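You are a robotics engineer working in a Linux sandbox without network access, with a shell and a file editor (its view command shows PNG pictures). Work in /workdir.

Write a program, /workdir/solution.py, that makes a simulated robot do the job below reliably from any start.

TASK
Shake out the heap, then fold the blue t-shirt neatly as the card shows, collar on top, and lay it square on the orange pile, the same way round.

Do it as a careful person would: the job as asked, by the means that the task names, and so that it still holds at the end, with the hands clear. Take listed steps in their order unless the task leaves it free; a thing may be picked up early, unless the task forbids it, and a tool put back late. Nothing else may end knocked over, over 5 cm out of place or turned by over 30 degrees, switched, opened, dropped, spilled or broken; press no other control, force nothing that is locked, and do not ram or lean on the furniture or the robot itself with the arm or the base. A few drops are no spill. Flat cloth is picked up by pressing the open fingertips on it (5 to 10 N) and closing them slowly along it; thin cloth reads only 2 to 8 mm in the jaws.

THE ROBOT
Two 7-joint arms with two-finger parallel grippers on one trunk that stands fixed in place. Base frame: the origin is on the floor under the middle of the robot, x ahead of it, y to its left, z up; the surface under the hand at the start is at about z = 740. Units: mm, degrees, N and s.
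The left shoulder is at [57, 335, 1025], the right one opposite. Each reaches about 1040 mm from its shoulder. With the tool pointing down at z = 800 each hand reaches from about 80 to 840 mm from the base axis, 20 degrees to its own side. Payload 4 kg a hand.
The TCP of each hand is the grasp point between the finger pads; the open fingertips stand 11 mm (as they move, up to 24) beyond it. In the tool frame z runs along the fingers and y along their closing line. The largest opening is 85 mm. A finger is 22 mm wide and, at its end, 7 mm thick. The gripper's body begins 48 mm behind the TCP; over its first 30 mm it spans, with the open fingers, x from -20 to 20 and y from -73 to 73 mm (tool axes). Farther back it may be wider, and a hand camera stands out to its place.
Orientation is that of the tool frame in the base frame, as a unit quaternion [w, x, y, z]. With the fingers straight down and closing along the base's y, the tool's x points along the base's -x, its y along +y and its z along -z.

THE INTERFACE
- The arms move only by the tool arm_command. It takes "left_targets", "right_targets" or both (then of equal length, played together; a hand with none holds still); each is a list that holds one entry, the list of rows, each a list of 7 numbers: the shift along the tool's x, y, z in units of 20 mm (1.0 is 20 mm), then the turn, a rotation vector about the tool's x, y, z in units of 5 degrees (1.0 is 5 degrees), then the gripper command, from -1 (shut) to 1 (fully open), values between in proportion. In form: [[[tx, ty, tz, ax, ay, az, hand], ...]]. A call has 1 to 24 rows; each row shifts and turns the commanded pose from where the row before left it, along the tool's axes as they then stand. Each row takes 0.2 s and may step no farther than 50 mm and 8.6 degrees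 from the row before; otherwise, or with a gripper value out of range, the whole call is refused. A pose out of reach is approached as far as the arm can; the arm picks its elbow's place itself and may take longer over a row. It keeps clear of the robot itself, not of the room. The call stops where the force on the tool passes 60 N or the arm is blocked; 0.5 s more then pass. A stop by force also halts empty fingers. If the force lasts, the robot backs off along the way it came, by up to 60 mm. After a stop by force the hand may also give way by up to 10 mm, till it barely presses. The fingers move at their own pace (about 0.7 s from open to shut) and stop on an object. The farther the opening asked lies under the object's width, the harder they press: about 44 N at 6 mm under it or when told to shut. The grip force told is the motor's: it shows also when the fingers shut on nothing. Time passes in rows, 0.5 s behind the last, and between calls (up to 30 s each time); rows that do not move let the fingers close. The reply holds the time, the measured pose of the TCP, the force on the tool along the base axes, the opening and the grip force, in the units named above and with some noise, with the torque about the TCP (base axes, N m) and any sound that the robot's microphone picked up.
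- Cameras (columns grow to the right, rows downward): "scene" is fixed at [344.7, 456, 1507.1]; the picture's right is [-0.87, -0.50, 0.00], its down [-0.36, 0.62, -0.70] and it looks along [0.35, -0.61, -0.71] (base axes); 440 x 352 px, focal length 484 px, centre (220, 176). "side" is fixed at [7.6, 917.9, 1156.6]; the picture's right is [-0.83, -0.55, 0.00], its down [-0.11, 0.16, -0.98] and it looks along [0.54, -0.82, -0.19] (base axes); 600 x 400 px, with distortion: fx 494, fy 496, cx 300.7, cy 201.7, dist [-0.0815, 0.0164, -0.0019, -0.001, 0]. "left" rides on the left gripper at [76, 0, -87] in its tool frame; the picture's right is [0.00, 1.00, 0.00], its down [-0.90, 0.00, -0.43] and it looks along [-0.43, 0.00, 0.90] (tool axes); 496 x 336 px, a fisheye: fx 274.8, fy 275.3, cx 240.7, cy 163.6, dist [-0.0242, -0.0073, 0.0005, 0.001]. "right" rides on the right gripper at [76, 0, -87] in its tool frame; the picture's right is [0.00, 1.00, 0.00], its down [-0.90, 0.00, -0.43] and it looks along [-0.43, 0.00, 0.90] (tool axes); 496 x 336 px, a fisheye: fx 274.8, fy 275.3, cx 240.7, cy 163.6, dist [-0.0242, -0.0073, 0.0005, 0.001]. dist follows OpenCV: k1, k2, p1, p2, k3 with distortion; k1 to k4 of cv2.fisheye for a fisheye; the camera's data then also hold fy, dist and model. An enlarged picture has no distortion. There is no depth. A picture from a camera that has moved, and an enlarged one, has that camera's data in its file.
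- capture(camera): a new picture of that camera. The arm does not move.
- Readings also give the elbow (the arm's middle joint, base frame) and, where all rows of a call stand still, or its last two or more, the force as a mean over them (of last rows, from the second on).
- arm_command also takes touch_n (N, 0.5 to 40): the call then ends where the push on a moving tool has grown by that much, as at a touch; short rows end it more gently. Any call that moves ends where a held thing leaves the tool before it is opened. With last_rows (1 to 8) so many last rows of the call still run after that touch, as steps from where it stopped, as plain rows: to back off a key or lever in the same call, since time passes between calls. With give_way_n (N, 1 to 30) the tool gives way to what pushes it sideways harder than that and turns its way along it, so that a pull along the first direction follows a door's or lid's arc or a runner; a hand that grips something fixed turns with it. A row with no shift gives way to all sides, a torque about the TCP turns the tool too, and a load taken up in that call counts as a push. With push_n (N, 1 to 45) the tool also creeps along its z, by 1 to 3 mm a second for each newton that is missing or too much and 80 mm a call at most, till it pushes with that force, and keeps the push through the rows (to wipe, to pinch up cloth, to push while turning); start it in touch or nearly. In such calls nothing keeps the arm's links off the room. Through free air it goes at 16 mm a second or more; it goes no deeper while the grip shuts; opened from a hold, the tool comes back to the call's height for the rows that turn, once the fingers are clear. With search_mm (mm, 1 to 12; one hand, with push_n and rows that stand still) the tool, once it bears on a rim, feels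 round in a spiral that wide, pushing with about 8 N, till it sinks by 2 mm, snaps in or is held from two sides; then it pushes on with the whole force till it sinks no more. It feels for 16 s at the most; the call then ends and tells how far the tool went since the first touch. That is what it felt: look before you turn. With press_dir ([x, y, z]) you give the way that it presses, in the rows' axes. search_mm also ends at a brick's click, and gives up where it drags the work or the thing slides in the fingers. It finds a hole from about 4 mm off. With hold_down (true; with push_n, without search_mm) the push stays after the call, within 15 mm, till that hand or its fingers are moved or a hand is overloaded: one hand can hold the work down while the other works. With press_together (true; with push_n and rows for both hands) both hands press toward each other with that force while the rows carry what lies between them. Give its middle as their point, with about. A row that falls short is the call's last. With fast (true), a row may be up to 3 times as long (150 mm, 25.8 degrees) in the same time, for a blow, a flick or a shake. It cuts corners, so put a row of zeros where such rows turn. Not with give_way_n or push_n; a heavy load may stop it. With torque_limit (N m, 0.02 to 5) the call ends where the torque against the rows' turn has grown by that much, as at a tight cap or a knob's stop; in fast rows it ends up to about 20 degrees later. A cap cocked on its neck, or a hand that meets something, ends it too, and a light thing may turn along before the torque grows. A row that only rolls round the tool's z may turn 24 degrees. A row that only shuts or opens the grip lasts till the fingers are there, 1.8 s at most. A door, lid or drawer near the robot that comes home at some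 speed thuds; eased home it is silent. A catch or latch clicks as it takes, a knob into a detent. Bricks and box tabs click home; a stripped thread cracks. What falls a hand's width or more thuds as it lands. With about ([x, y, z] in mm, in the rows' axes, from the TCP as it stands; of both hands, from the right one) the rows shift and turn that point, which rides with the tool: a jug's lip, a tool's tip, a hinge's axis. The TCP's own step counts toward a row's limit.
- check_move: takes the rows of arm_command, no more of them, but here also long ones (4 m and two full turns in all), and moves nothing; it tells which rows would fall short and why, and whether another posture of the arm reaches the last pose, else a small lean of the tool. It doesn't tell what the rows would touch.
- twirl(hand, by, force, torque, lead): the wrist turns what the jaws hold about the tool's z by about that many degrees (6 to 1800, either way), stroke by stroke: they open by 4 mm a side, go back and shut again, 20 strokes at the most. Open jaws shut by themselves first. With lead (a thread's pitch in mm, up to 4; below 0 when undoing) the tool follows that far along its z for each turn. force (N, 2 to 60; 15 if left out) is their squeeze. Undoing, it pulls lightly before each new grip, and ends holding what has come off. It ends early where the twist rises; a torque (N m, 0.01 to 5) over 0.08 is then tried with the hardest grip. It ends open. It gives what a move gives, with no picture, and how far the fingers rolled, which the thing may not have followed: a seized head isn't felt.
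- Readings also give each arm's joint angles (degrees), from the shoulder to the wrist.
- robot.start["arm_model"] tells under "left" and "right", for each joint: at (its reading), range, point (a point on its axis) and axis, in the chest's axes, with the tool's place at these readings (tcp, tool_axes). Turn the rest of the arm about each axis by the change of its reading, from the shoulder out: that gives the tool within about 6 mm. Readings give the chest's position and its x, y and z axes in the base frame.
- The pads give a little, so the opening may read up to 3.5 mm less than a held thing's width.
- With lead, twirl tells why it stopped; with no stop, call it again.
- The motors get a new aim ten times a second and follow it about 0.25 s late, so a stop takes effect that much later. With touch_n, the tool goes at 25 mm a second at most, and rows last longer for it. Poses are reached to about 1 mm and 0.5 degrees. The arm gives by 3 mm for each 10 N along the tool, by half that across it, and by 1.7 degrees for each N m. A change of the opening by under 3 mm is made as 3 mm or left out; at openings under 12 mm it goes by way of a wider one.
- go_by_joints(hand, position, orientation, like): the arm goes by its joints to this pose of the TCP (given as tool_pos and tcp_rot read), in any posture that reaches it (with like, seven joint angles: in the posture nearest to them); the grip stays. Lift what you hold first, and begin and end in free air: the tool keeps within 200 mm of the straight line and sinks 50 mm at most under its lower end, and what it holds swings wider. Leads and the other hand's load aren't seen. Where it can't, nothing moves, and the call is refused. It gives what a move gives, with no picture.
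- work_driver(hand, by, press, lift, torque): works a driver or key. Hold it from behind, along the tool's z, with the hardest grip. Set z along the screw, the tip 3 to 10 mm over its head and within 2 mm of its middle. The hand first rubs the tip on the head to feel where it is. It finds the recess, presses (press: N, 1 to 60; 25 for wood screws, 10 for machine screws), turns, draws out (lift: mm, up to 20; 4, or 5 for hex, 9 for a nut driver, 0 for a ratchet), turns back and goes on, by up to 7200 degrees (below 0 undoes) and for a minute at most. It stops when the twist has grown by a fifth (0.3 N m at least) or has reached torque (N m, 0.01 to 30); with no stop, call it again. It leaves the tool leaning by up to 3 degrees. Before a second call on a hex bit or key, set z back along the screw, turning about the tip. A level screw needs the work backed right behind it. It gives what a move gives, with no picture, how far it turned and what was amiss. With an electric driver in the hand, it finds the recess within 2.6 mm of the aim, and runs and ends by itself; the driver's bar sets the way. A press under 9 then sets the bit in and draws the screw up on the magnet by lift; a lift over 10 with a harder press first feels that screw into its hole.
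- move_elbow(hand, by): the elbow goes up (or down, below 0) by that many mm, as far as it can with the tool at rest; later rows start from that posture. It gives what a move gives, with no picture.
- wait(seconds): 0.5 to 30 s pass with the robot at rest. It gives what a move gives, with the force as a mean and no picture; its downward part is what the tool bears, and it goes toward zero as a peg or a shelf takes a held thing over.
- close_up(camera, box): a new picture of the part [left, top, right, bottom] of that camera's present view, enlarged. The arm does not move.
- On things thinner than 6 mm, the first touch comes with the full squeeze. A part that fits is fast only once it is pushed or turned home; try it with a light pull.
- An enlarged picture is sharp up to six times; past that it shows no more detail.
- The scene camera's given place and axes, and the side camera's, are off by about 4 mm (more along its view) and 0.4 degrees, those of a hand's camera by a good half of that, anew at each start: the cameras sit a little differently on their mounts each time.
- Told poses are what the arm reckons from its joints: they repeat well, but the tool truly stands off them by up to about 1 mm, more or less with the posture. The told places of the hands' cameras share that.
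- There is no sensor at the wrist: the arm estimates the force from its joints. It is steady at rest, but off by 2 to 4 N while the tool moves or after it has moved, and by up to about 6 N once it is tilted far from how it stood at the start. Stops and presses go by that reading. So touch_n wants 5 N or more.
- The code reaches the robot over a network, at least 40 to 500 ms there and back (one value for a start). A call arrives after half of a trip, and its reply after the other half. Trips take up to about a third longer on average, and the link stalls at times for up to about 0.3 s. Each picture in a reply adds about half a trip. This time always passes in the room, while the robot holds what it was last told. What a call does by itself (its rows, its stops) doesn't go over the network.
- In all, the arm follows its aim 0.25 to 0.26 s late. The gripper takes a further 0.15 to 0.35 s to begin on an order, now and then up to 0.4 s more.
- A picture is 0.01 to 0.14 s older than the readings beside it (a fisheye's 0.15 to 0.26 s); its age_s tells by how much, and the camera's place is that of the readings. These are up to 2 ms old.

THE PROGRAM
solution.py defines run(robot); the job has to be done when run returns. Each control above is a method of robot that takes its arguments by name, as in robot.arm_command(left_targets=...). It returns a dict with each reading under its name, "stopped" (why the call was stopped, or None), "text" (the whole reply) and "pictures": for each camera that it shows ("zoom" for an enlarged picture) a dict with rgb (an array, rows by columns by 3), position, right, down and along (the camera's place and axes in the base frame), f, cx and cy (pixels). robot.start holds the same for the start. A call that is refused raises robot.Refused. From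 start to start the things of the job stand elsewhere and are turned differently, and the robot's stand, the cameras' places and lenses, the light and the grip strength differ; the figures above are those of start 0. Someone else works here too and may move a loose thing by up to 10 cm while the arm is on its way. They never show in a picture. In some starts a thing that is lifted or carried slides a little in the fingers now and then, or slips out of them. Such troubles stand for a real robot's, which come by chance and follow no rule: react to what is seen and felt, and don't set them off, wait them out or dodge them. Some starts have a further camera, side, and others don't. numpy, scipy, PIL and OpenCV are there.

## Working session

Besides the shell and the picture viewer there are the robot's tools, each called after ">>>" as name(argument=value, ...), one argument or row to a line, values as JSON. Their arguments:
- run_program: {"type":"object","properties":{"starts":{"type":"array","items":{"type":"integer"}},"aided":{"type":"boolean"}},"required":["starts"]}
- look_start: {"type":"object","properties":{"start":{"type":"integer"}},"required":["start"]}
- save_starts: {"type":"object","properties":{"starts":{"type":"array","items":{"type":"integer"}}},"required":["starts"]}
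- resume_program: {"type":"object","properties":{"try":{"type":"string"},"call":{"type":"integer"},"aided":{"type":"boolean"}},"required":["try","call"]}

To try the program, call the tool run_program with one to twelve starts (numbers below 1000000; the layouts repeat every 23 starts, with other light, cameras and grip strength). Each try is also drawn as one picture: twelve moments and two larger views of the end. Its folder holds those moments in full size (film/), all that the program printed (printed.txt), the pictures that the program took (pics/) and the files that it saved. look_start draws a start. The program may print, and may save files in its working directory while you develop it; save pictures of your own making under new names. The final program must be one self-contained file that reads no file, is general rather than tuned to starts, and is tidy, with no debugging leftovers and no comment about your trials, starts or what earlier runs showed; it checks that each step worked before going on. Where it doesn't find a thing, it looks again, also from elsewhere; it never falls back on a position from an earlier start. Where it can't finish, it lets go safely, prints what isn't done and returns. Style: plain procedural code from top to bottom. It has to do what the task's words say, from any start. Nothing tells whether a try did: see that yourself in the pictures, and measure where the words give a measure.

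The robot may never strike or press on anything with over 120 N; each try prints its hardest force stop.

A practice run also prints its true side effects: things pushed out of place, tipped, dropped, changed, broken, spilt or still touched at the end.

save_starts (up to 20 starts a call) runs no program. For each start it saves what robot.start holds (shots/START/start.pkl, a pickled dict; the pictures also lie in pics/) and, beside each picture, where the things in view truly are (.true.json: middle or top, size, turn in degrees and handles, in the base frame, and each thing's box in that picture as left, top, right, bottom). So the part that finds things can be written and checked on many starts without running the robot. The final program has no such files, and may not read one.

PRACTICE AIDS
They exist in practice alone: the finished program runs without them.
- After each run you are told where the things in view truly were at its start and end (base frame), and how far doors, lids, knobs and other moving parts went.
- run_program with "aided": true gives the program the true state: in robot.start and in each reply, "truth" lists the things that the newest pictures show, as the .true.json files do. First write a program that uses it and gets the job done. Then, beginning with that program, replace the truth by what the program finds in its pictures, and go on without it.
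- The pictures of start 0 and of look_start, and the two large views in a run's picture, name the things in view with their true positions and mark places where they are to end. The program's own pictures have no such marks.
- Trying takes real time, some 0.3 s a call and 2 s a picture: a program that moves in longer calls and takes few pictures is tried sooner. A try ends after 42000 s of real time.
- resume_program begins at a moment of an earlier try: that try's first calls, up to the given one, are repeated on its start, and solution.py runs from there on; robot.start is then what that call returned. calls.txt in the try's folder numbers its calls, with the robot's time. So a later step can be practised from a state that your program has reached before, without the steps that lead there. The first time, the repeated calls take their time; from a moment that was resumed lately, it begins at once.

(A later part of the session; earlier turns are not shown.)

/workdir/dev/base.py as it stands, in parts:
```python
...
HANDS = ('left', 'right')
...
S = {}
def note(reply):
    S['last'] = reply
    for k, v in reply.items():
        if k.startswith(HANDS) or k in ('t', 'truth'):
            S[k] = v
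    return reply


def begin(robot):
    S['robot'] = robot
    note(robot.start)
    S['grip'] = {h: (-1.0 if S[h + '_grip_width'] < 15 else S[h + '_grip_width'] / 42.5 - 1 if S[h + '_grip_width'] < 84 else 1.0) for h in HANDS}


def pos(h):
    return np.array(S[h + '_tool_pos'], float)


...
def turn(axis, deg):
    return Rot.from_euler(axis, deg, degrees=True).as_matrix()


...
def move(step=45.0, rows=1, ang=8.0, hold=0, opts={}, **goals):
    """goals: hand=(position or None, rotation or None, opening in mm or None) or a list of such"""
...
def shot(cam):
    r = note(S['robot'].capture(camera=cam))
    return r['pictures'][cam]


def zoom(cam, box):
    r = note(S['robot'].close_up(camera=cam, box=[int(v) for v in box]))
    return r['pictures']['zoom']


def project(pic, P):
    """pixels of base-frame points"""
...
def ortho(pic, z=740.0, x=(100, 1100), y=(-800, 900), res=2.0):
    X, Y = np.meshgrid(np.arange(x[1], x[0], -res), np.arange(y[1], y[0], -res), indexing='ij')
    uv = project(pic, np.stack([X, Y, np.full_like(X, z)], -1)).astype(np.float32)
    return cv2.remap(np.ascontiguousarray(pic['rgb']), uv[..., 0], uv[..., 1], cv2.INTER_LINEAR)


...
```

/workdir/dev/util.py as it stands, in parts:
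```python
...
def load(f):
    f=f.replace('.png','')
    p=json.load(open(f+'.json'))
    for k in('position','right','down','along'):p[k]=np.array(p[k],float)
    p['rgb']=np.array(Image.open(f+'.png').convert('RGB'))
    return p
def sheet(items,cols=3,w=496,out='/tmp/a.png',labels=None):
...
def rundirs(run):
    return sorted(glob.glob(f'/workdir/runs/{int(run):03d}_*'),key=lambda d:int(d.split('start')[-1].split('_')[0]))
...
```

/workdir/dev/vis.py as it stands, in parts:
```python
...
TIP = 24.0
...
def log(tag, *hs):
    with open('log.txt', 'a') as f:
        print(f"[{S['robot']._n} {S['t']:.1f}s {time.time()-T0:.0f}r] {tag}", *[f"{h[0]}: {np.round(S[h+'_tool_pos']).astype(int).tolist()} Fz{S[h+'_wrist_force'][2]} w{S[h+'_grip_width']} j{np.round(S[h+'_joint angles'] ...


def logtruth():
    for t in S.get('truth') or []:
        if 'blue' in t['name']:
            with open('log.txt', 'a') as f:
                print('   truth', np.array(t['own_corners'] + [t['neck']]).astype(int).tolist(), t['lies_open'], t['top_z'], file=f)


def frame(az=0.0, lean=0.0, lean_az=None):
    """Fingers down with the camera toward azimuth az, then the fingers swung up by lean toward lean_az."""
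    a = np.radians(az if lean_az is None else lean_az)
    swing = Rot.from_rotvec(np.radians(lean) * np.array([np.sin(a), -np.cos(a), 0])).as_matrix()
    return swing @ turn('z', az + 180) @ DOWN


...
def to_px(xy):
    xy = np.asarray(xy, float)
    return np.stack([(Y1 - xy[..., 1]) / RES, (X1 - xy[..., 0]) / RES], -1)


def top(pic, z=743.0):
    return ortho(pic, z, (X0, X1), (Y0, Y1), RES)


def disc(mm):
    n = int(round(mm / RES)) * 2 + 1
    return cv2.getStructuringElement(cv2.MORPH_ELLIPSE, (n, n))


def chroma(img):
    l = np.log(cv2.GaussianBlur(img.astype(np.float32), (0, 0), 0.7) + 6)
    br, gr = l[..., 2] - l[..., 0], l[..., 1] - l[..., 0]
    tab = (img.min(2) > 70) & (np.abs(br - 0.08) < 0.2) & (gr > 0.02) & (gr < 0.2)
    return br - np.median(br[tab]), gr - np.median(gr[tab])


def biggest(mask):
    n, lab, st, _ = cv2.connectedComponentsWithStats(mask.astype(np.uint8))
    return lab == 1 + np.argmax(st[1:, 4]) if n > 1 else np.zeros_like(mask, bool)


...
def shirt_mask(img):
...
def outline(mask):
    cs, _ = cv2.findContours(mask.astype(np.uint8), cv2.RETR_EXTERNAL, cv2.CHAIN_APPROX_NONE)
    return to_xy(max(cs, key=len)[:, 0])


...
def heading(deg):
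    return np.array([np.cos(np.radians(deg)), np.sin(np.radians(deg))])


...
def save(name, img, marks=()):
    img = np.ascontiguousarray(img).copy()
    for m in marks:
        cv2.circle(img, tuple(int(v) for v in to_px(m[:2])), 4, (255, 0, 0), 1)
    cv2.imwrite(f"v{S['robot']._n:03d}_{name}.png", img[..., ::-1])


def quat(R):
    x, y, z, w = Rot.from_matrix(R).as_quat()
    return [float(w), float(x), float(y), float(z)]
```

```bash
cd /workdir/dev; cat > com.py <<'E'


SIDE = {'left': 1.0, 'right': -1.0}
SHOULDER = {h: np.array([57.0, 335.0 * SIDE[h], 1025.0]) for h in HANDS}
ZT = 740.0


def lookpose(h):
    return (np.array([445, 190 * SIDE[h] + S['yc'] / 2, 1290]), frame(0, 13), 85)


def home(force=False):
    for h in HANDS:
        j = S[h + '_joint angles']
        if force or j[1] < -10 or abs(j[2]) > 100 or abs(j[4]) > 100 or abs(j[6]) > 100:
            p, R, _ = lookpose(h)
            note(S['robot'].go_by_joints(hand=h, position=p.tolist(), orientation=quat(R), like=[10, 15, -20, 55, 10, 100, -20])); log('home', h)


def retreat():
    g = {}
    for h in HANDS:
        p = pos(h)
        q, R, w = lookpose(h)
        up = p + [0, 0, 70] if p[2] < 900 else p
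        g[h] = [(up,), (np.array([480, (p[1] + q[1]) / 2, max(up[2], 1050)]), frame(0, 5)), (q, R, w)]
    move(**g, ang=8.5); log('away', *HANDS)
    home()


def release(hands, w=30):
    move(**{h: [(pos(h) + [0, 0, 0.2 * k], None, w) for k in (1, 2, 3)] for h in hands})


def look(name):
    S['pics'] = {h: shot(h) for h in HANDS}; logtruth()
    ims = [top(S['pics'][h]) for h in HANDS]
    ms = [shirt_mask(i) for i in ims]
    k = int(to_px([0, S['yc'] / 2])[0])
    S['img'] = np.concatenate([ims[0][:, :k], ims[1][:, k:]], 1)
    save(name, S['img'])
    return ms[0][0] & ms[1][0]


def fine(name, c, half=280):
    h = min(HANDS, key=lambda h: abs(pos(h)[1] - c[1]))
    uv = project(S['pics'][h], [[c[0] + a * half, c[1] + b * half, ZT] for a in (-1, 0, 1) for b in (-1, 0, 1)])
    z = zoom(h, [*np.maximum(uv.min(0), 0), *np.minimum(uv.max(0), [496, 336])])
    cv2.imwrite(f"f{S['robot']._n:03d}_{name}.png", ortho(z, 743, (c[0] - half, c[0] + half), (c[1] - half, c[1] + half), 1.0)[..., ::-1])


def tipz(R):
    return ZT + TIP * abs(R[2, 2]) + 11 * abs(R[2, 0])


def pinch(goals, w=36, press=1.5):
    """goals: hand -> (xy of the fingertips, tool rotation)"""
    g = {}
    for h, (p, R) in goals.items():
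        q = np.array([*(p - TIP * R[:2, 2]), tipz(R) - press])
        g[h] = [(q + [0, 0, 90], R, w), (q + [0, 0, 12],), (q,), (q,)] + [(q + [0, 0, 0.2 * k], None, v * w) for k, v in enumerate((0.7, 0.4, 0, 0, 0), 1)]
    move(**g); log('shut', *goals)
E
cat > e5.py <<'E'


def run(robot):
    begin(robot); S['yc'] = yc = -100
    home(True)
    m = look('e')
    O = outline(m)
    g = {}
    for h in HANDS:
        y = -92 + SIDE[h] * 118
        n = O[(abs(O[:, 1] - y) < 2)]; p = n[np.argmax(n[:, 0])]
        d = heading(30 * SIDE[h])
        g[h] = (p - 5 * d, frame(-60 * SIDE[h], 15, -60 * SIDE[h]))
    pinch(g)
    shot('scene')
    pl, pr = pos('left'), pos('right')
    L = np.linalg.norm(pl - pr) + 6
    F = lambda h, a, b: turn('y', -a) @ frame(-90 * SIDE[h], b)
    move(**{h: [(pos(h) + [-10, 0, 100],), ([450, yc + SIDE[h] * L / 2, 1050], F(h, 10, 15)), ([735, yc + SIDE[h] * L / 2, 1200], F(h, 35, 15))] for h in HANDS}); log('hang', *HANDS); logtruth()
    shot('scene'); shot('side')
    move(**{h: [([300, yc + SIDE[h] * L / 2, 775], F(h, -15, 15))] for h in HANDS}); log('laid', *HANDS)
    release(HANDS)
    retreat()
    look('f'); fine('f', (500, yc))
E
cat base.py vis.py com.py e5.py > ../solution.py
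```

```text
(no output)
```

>>> resume_program(
  try="006_start16",
  call=36,
  aided=true,
)

```text
start 16: the program ran to its end; ended at 178 s after 15 calls; force stops 0; side effects: none; picture: runs/007_start16/film.png
truly, at the start (base frame, mm): blue t-shirt middle [602.0, -101.0, 768.0], its own corners (two of the hem, then the upper outer ends) [[536.0, -95.0, 742.0], [581.0, -175.0, 742.0], [616.0, -196.0, 741.0], [543.0, -28.0, 741.0]], the middle of its top edge [703.0, -102.0, 742.0], 20% lying open; folded orange t-shirt middle [417.0, 342.0, 771.0], turned -88.0 degrees; folded orange t-shirt middle [428.0, 348.0, 750.0], turned -90.0 degrees
truly, at the end (base frame, mm): blue t-shirt middle [445.0, -116.0, 746.0], its own corners (two of the hem, then the upper outer ends) [[653.0, -283.0, 742.0], [663.0, -1.0, 742.0], [363.0, 49.0, 745.0], [391.0, -193.0, 748.0]], the middle of its top edge [243.0, -101.0, 752.0], 86% lying open
```

```bash
cd /workdir; cat >> dev/util.py <<'E'
def show(run,pats,cols=3,w=520):
    d=rundirs(run)[0];L=[]
    for p in pats:L+=sorted(glob.glob(f'{d}/{p}.png'))
    sheet(L,cols=cols,w=w)
E
ls runs | tail -1; cat runs/007*/log.txt | cut -c1-200; python3 -c "
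import sys;sys.path.insert(0,'dev')
from util import *
d=rundirs(7)[0]
sheet(sorted(glob.glob(d+'/pics/*scene.png'))[-1:]+sorted(glob.glob(d+'/v*_f.png'))+sorted(glob.glob(d+'/f*_f.png')),w=560)"
```

```text
007_start16
[2 146.1s 736r] home l: [445, 140, 1290] Fz-0.3 w85.2 j[18, 15, -21, 46, 14, 110, -32] 
[3 151.2s 739r] home r: [445, -240, 1290] Fz0.5 w85.2 j[2, 8, -17, 54, 7, 106, -16] 
   truth [[267, -244, 760], [301, 28, 746], [609, 75, 755], [592, -296, 741], [684, -96, 743]] 0.88 772.0
[6 161.8s 804r] shut l: [644, 26, 768] Fz2.1 w2.4 j[10, 59, -26, 72, 20, 41, 24] r: [638, -212, 768] Fz5.5 w3.6 j[-8, 53, -22, 86, 8, 35, 49] 
[8 165.9s 833r] hang l: [733, 22, 1198] Fz-2.3 w2.4 j[12, 39, -37, 39, 30, 69, 59] r: [736, -221, 1198] Fz1.4 w3.2 j[-13, 32, -36, 52, 12, 64, 80] 
   truth [[755, -281, 808], [757, 9, 792], [712, 71, 1076], [838, -226, 1116], [783, -100, 1182]] 0.15 1202.0
[11 170.2s 865r] laid l: [301, 21, 776] Fz-0.6 w2.0 j[9, 47, -40, 116, 15, 27, 36] r: [302, -219, 772] Fz0.6 w3.2 j[-18, 41, -32, 130, 7, 26, 72] 
[13 178.0s 890r] away l: [446, 140, 1289] Fz-1.6 w85.2 j[21, 14, -16, 47, 12, 109, -31] r: [445, -239, 1290] Fz0.0 w84.8 j[0, 8, -20, 54, 8, 106, -17] 
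   truth [[653, -283, 742], [663, -1, 742], [363, 49, 745], [391, -193, 748], [243, -101, 752]] 0.86 779.0
```

View /tmp/a.png

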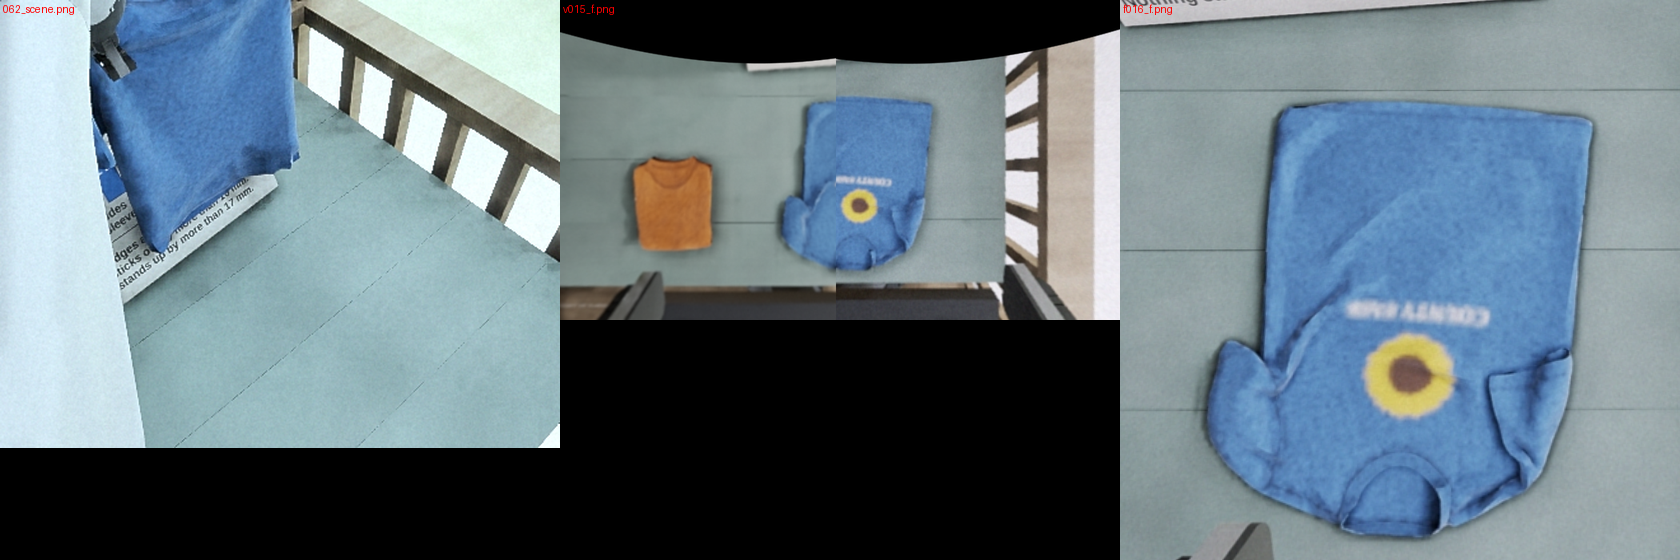

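```bash
cd /workdir/dev; ls . ../runs | tr '\n' ' '; python3 - <<'E'
from util import *
exec(open('base.py').read());exec(open('vis.py').read())
def table_mask(img):
    br, gr = chroma(cv2.GaussianBlur(img,(0,0),1.2))
    lum = img.mean(2)
    m = (gr > -0.05) & (gr < 0.2) & (np.abs(br) < 0.17) & (lum > 45)
    lum0=np.median(lum[m])
    m&=(lum>0.5*lum0)|(gr>0.02)
    return biggest(cv2.morphologyEx(m.astype(np.uint8), cv2.MORPH_OPEN, disc(10)))
L=[]
for d in rundirs(5)+rundirs(6)[:4]:
    f=sorted(glob.glob(d+'/pics/*right.png'))[1]
    im=top(load(f),740);m=table_mask(im)
    o=im.copy();o[m]=(o[m]*0.5+np.array([0,120,0])).astype(np.uint8);L.append(o)
sheet(L,cols=4,w=420)
E
```

```text
.: base.py com.py e1.py e2.py e3.py e4.py e5.py kin.py util.py vis.py  ../runs: 002_start0 003_start0 004_start0 004_start1 004_start2 004_start3 005_start0 005_start11 005_start12 005_start14 005_start17 005_start18 005_start2 005_start3 005_start5 005_start7 005_start8 005_start9 006_start1 006_start10 006_start11 006_start13 006_start14 006_start15 006_start16 006_start17 006_start19 006_start4 006_start5 006_start6 007_start16 
```

View /tmp/a.png

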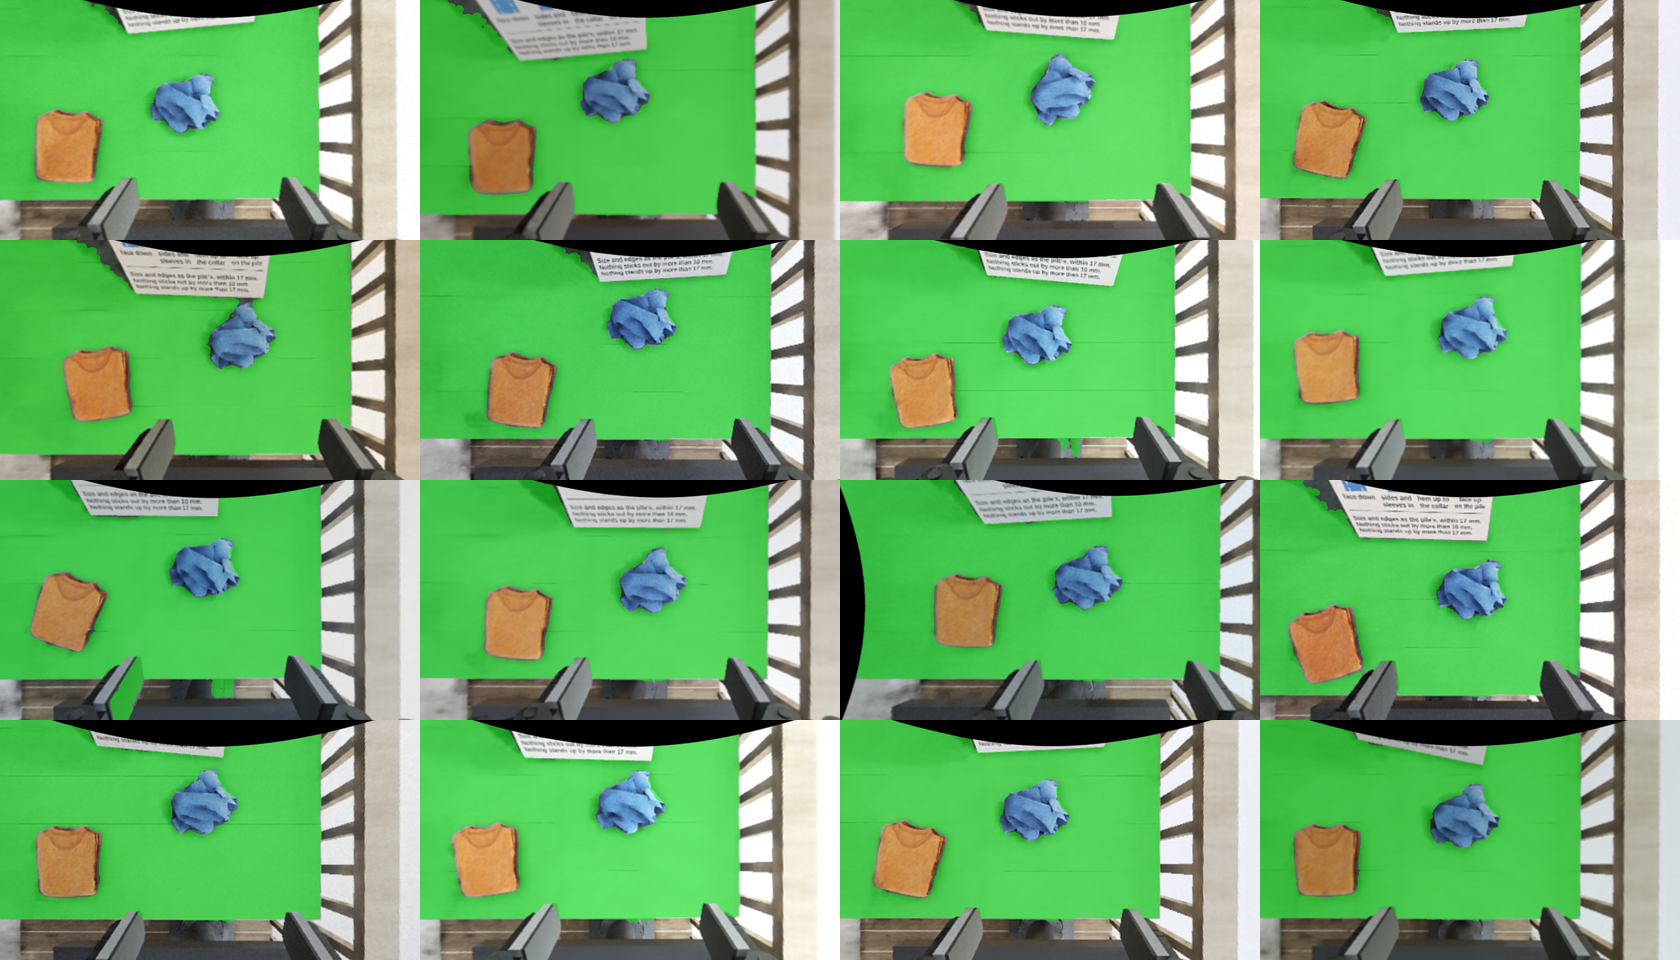

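```bash
cd /workdir/dev; ls -la; cat base.py; cat vis.py; cat com.py
```

```text
total 56
drwxr-xr-x 2 agent agent 4096 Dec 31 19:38 .
drwxr-xr-x 7 agent agent 4096 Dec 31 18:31 ..
-rw-r--r-- 1 agent agent 5691 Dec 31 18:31 base.py
-rw-r--r-- 1 agent agent 2202 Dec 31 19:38 com.py
-rw-r--r-- 1 agent agent  811 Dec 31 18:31 e1.py
-rw-r--r-- 1 agent agent 1603 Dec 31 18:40 e2.py
-rw-r--r-- 1 agent agent 3409 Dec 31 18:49 e3.py
-rw-r--r-- 1 agent agent 4438 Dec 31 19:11 e4.py
-rw-r--r-- 1 agent agent  909 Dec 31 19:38 e5.py
-rw-r--r-- 1 agent agent  987 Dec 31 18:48 kin.py
-rw-r--r-- 1 agent agent 2486 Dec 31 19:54 util.py
-rw-r--r-- 1 agent agent 3895 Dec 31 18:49 vis.py
import time
import numpy as np
import cv2
from scipy.spatial.transform import Rotation as Rot

HANDS = ('left', 'right')
DOWN = np.diag([-1.0, 1.0, -1.0])
S = {}


def note(reply):
    S['last'] = reply
    for k, v in reply.items():
        if k.startswith(HANDS) or k in ('t', 'truth'):
            S[k] = v
    return reply


def begin(robot):
    S['robot'] = robot
    note(robot.start)
    S['grip'] = {h: (-1.0 if S[h + '_grip_width'] < 15 else S[h + '_grip_width'] / 42.5 - 1 if S[h + '_grip_width'] < 84 else 1.0) for h in HANDS}


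def pos(h):
    return np.array(S[h + '_tool_pos'], float)


def rot(h):
    w, x, y, z = S[h + '_tcp_rot']
    return Rot.from_quat([x, y, z, w]).as_matrix()


def turn(axis, deg):
    return Rot.from_euler(axis, deg, degrees=True).as_matrix()


def tool(yaw=0.0, pitch=0.0, roll=0.0):
    """pitch > 0 points the fingers ahead, roll > 0 to the left, then yaw about the vertical"""
    return turn('z', yaw) @ turn('y', -pitch) @ turn('x', roll) @ DOWN


def grip_cmd(mm):
    return float(np.clip(mm / 42.5 - 1, -1, 1))


def play(paths, **opts):
    """paths: hand -> list of (position, rotation, grip), one per row"""
    n = len(next(iter(paths.values())))
    at = {h: (pos(h), rot(h)) for h in paths}
    for i in range(0, n, 24):
        args = {}
        for h, path in paths.items():
            p, R = at[h]
            rows = []
            for q, Q, g in path[i:i + 24]:
                rows.append([*(R.T @ (q - p) / 20), *(np.degrees(Rot.from_matrix(R.T @ Q).as_rotvec()) / 5), g])
                p, R = q, Q
            at[h] = (p, R)
            S['grip'][h] = path[i:i + 24][-1][2]
            args[h + '_targets'] = [[[float(v) for v in r] for r in rows]]
        r = note(S['robot'].arm_command(**args, **opts))
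        if r['stopped']:
            print('stopped:', r['stopped'])
            break
    return r


def move(step=45.0, rows=1, ang=8.0, hold=0, opts={}, **goals):
    """goals: hand=(position or None, rotation or None, opening in mm or None) or a list of such"""
    goals = {h: g if isinstance(g, list) else [g] for h, g in goals.items()}
    at = {h: (pos(h), rot(h), S['grip'][h]) for h in goals}
    paths = {h: [] for h in goals}
    for k in range(len(next(iter(goals.values())))):
        seg = {}
        n = rows
        for h in goals:
            q, Q, w = (tuple(goals[h][k]) + (None, None))[:3]
            p, R, g = at[h]
            q = p if q is None else np.array(q, float)
            Q = R if Q is None else Q
            g = g if w is None else grip_cmd(w)
            v = Rot.from_matrix(R.T @ Q).as_rotvec()
            n = max(n, int(np.ceil(np.linalg.norm(q - p) / step)), int(np.ceil(np.degrees(np.linalg.norm(v)) / ang)))
            seg[h] = (p, R, q, v, g)
            at[h] = (q, Q, g)
        for h, (p, R, q, v, g) in seg.items():
            paths[h] += [(p + (q - p) * i / n, R @ Rot.from_rotvec(v * i / n).as_matrix(), g) for i in range(1, n + 1)]
    for h in paths:
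        paths[h] += [paths[h][-1]] * hold
    return play(paths, **opts)


def shot(cam):
    r = note(S['robot'].capture(camera=cam))
    return r['pictures'][cam]


def zoom(cam, box):
    r = note(S['robot'].close_up(camera=cam, box=[int(v) for v in box]))
    return r['pictures']['zoom']


def project(pic, P):
    """pixels of base-frame points"""
    P = np.asarray(P, float) - pic['position']
    x, y, z = P @ pic['right'], P @ pic['down'], P @ pic['along']
    d = pic.get('dist')
    if pic.get('model') == 'fisheye':
        r = np.maximum(np.hypot(x, y), 1e-9)
        t = np.arctan2(r, z)
        t2 = np.minimum(t * t, 2.5)
        k = t * (1 + t2 * (d[0] + t2 * (d[1] + t2 * (d[2] + t2 * d[3])))) / r
        u, v = x * k, y * k
    else:
        z = np.maximum(z, 1e-3)
        u, v = x / z, y / z
        if d is not None:
            r2 = np.minimum(u * u + v * v, 1.5)
            k = 1 + r2 * (d[0] + r2 * (d[1] + r2 * d[4]))
            u, v = (u * k + 2 * d[2] * u * v + d[3] * (r2 + 2 * u * u), v * k + d[2] * (r2 + 2 * v * v) + 2 * d[3] * u * v)
    return np.stack([pic['cx'] + pic['f'] * u, pic['cy'] + pic.get('fy', pic['f']) * v], -1)


def rays(pic, px):
    """unit directions of pixels"""
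    px = np.asarray(px, float)
    u = (px[..., 0] - pic['cx']) / pic['f']
    v = (px[..., 1] - pic['cy']) / pic.get('fy', pic['f'])
    w = np.ones_like(u)
    d = pic.get('dist')
    if pic.get('model') == 'fisheye':
        r = np.maximum(np.hypot(u, v), 1e-9)
        t = r.copy()
        for _ in range(8):
            t2 = t * t
            t = r / (1 + t2 * (d[0] + t2 * (d[1] + t2 * (d[2] + t2 * d[3]))))
        u, v, w = u / r * np.sin(t), v / r * np.sin(t), np.cos(t)
    elif d is not None:
        u0, v0 = u, v
        for _ in range(8):
            r2 = u * u + v * v
            k = 1 + r2 * (d[0] + r2 * (d[1] + r2 * d[4]))
            u, v = u0 / k, v0 / k
    D = u[..., None] * pic['right'] + v[..., None] * pic['down'] + w[..., None] * pic['along']
    return D / np.linalg.norm(D, axis=-1, keepdims=True)


def on_plane(pic, px, z):
    D = rays(pic, px)
    return pic['position'] + D * ((z - pic['position'][2]) / D[..., 2])[..., None]


def ortho(pic, z=740.0, x=(100, 1100), y=(-800, 900), res=2.0):
    X, Y = np.meshgrid(np.arange(x[1], x[0], -res), np.arange(y[1], y[0], -res), indexing='ij')
    uv = project(pic, np.stack([X, Y, np.full_like(X, z)], -1)).astype(np.float32)
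    return cv2.remap(np.ascontiguousarray(pic['rgb']), uv[..., 0], uv[..., 1], cv2.INTER_LINEAR)


def truth():
    for t in S.get('truth') or []:
        if 'blue' in t['name']:
            print('   truth', {k: t[k] for k in ('own_corners', 'neck', 'lies_open', 'top_z') if k in t})


X0, X1, Y0, Y1, RES = 120.0, 920.0, -760.0, 640.0, 2.0
TIP = 24.0
T0 = time.time()


def log(tag, *hs):
    with open('log.txt', 'a') as f:
        print(f"[{S['robot']._n} {S['t']:.1f}s {time.time()-T0:.0f}r] {tag}", *[f"{h[0]}: {np.round(S[h+'_tool_pos']).astype(int).tolist()} Fz{S[h+'_wrist_force'][2]} w{S[h+'_grip_width']} j{np.round(S[h+'_joint angles']).astype(int).tolist()}" for h in hs], *[l[:170] for l in S['last']['text'].split('\n') if 'reach' in l or 'sound' in l or 'heard' in l], S['last']['stopped'] or '', file=f)


def logtruth():
    for t in S.get('truth') or []:
        if 'blue' in t['name']:
            with open('log.txt', 'a') as f:
                print('   truth', np.array(t['own_corners'] + [t['neck']]).astype(int).tolist(), t['lies_open'], t['top_z'], file=f)


def frame(az=0.0, lean=0.0, lean_az=None):
    """Fingers down with the camera toward azimuth az, then the fingers swung up by lean toward lean_az."""
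    a = np.radians(az if lean_az is None else lean_az)
    swing = Rot.from_rotvec(np.radians(lean) * np.array([np.sin(a), -np.cos(a), 0])).as_matrix()
    return swing @ turn('z', az + 180) @ DOWN


def to_xy(px):
    px = np.asarray(px, float)
    return np.stack([X1 - px[..., 1] * RES, Y1 - px[..., 0] * RES], -1)


def to_px(xy):
    xy = np.asarray(xy, float)
    return np.stack([(Y1 - xy[..., 1]) / RES, (X1 - xy[..., 0]) / RES], -1)


def top(pic, z=743.0):
    return ortho(pic, z, (X0, X1), (Y0, Y1), RES)


def disc(mm):
    n = int(round(mm / RES)) * 2 + 1
    return cv2.getStructuringElement(cv2.MORPH_ELLIPSE, (n, n))


def chroma(img):
    l = np.log(cv2.GaussianBlur(img.astype(np.float32), (0, 0), 0.7) + 6)
    br, gr = l[..., 2] - l[..., 0], l[..., 1] - l[..., 0]
    tab = (img.min(2) > 70) & (np.abs(br - 0.08) < 0.2) & (gr > 0.02) & (gr < 0.2)
    return br - np.median(br[tab]), gr - np.median(gr[tab])


def biggest(mask):
    n, lab, st, _ = cv2.connectedComponentsWithStats(mask.astype(np.uint8))
    return lab == 1 + np.argmax(st[1:, 4]) if n > 1 else np.zeros_like(mask, bool)


def filled(mask):
    cs, _ = cv2.findContours(mask.astype(np.uint8), cv2.RETR_EXTERNAL, cv2.CHAIN_APPROX_NONE)
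    return cv2.drawContours(np.zeros(mask.shape, np.uint8), cs, -1, 1, -1) > 0


def shirt_mask(img):
    br, gr = chroma(img)
    blue = (br > 0.25) & (img[..., 2] > 25)
    yellow = (br < -0.45) & (gr > -0.33) & (img[..., 0] > 110)
    core = biggest(cv2.morphologyEx(blue.astype(np.uint8), cv2.MORPH_OPEN, disc(3)))
    yellow &= cv2.dilate(core.astype(np.uint8), disc(50)) > 0
    m = cv2.morphologyEx((blue | yellow).astype(np.uint8), cv2.MORPH_CLOSE, disc(4))
    m = cv2.morphologyEx(m, cv2.MORPH_OPEN, disc(2))
    n, lab = cv2.connectedComponents(m)
    m = filled(lab == np.bincount(lab[core & (lab > 0)]).argmax())
    return m, yellow & m


def pile_mask(img):
    br, gr = chroma(img)
    return filled(biggest(cv2.morphologyEx(((br < -0.6) & (gr < -0.3)).astype(np.uint8), cv2.MORPH_OPEN, disc(6))))


def points(mask):
    r, c = np.nonzero(mask)
    return to_xy(np.stack([c, r], -1))


def outline(mask):
    cs, _ = cv2.findContours(mask.astype(np.uint8), cv2.RETR_EXTERNAL, cv2.CHAIN_APPROX_NONE)
    return to_xy(max(cs, key=len)[:, 0])


def unit(v):
    v = np.asarray(v, float)
    return v / np.linalg.norm(v)


def azim(v):
    return float(np.degrees(np.arctan2(v[1], v[0])))


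def heading(deg):
    return np.array([np.cos(np.radians(deg)), np.sin(np.radians(deg))])


def wrap(a, span=360.0):
    return (a + span / 2) % span - span / 2


def save(name, img, marks=()):
    img = np.ascontiguousarray(img).copy()
    for m in marks:
        cv2.circle(img, tuple(int(v) for v in to_px(m[:2])), 4, (255, 0, 0), 1)
    cv2.imwrite(f"v{S['robot']._n:03d}_{name}.png", img[..., ::-1])


def quat(R):
    x, y, z, w = Rot.from_matrix(R).as_quat()
    return [float(w), float(x), float(y), float(z)]


SIDE = {'left': 1.0, 'right': -1.0}
SHOULDER = {h: np.array([57.0, 335.0 * SIDE[h], 1025.0]) for h in HANDS}
ZT = 740.0


def lookpose(h):
    return (np.array([445, 190 * SIDE[h] + S['yc'] / 2, 1290]), frame(0, 13), 85)


def home(force=False):
    for h in HANDS:
        j = S[h + '_joint angles']
        if force or j[1] < -10 or abs(j[2]) > 100 or abs(j[4]) > 100 or abs(j[6]) > 100:
            p, R, _ = lookpose(h)
            note(S['robot'].go_by_joints(hand=h, position=p.tolist(), orientation=quat(R), like=[10, 15, -20, 55, 10, 100, -20])); log('home', h)


def retreat():
    g = {}
    for h in HANDS:
        p = pos(h)
        q, R, w = lookpose(h)
        up = p + [0, 0, 70] if p[2] < 900 else p
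        g[h] = [(up,), (np.array([480, (p[1] + q[1]) / 2, max(up[2], 1050)]), frame(0, 5)), (q, R, w)]
    move(**g, ang=8.5); log('away', *HANDS)
    home()


def release(hands, w=30):
    move(**{h: [(pos(h) + [0, 0, 0.2 * k], None, w) for k in (1, 2, 3)] for h in hands})


def look(name):
    S['pics'] = {h: shot(h) for h in HANDS}; logtruth()
    ims = [top(S['pics'][h]) for h in HANDS]
    ms = [shirt_mask(i) for i in ims]
    k = int(to_px([0, S['yc'] / 2])[0])
    S['img'] = np.concatenate([ims[0][:, :k], ims[1][:, k:]], 1)
    save(name, S['img'])
    return ms[0][0] & ms[1][0]


def fine(name, c, half=280):
    h = min(HANDS, key=lambda h: abs(pos(h)[1] - c[1]))
    uv = project(S['pics'][h], [[c[0] + a * half, c[1] + b * half, ZT] for a in (-1, 0, 1) for b in (-1, 0, 1)])
    z = zoom(h, [*np.maximum(uv.min(0), 0), *np.minimum(uv.max(0), [496, 336])])
    cv2.imwrite(f"f{S['robot']._n:03d}_{name}.png", ortho(z, 743, (c[0] - half, c[0] + half), (c[1] - half, c[1] + half), 1.0)[..., ::-1])


def tipz(R):
    return ZT + TIP * abs(R[2, 2]) + 11 * abs(R[2, 0])


def pinch(goals, w=36, press=1.5):
    """goals: hand -> (xy of the fingertips, tool rotation)"""
    g = {}
    for h, (p, R) in goals.items():
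        q = np.array([*(p - TIP * R[:2, 2]), tipz(R) - press])
        g[h] = [(q + [0, 0, 90], R, w), (q + [0, 0, 12],), (q,), (q,)] + [(q + [0, 0, 0.2 * k], None, v * w) for k, v in enumerate((0.7, 0.4, 0, 0, 0), 1)]
    move(**g); log('shut', *goals)
```

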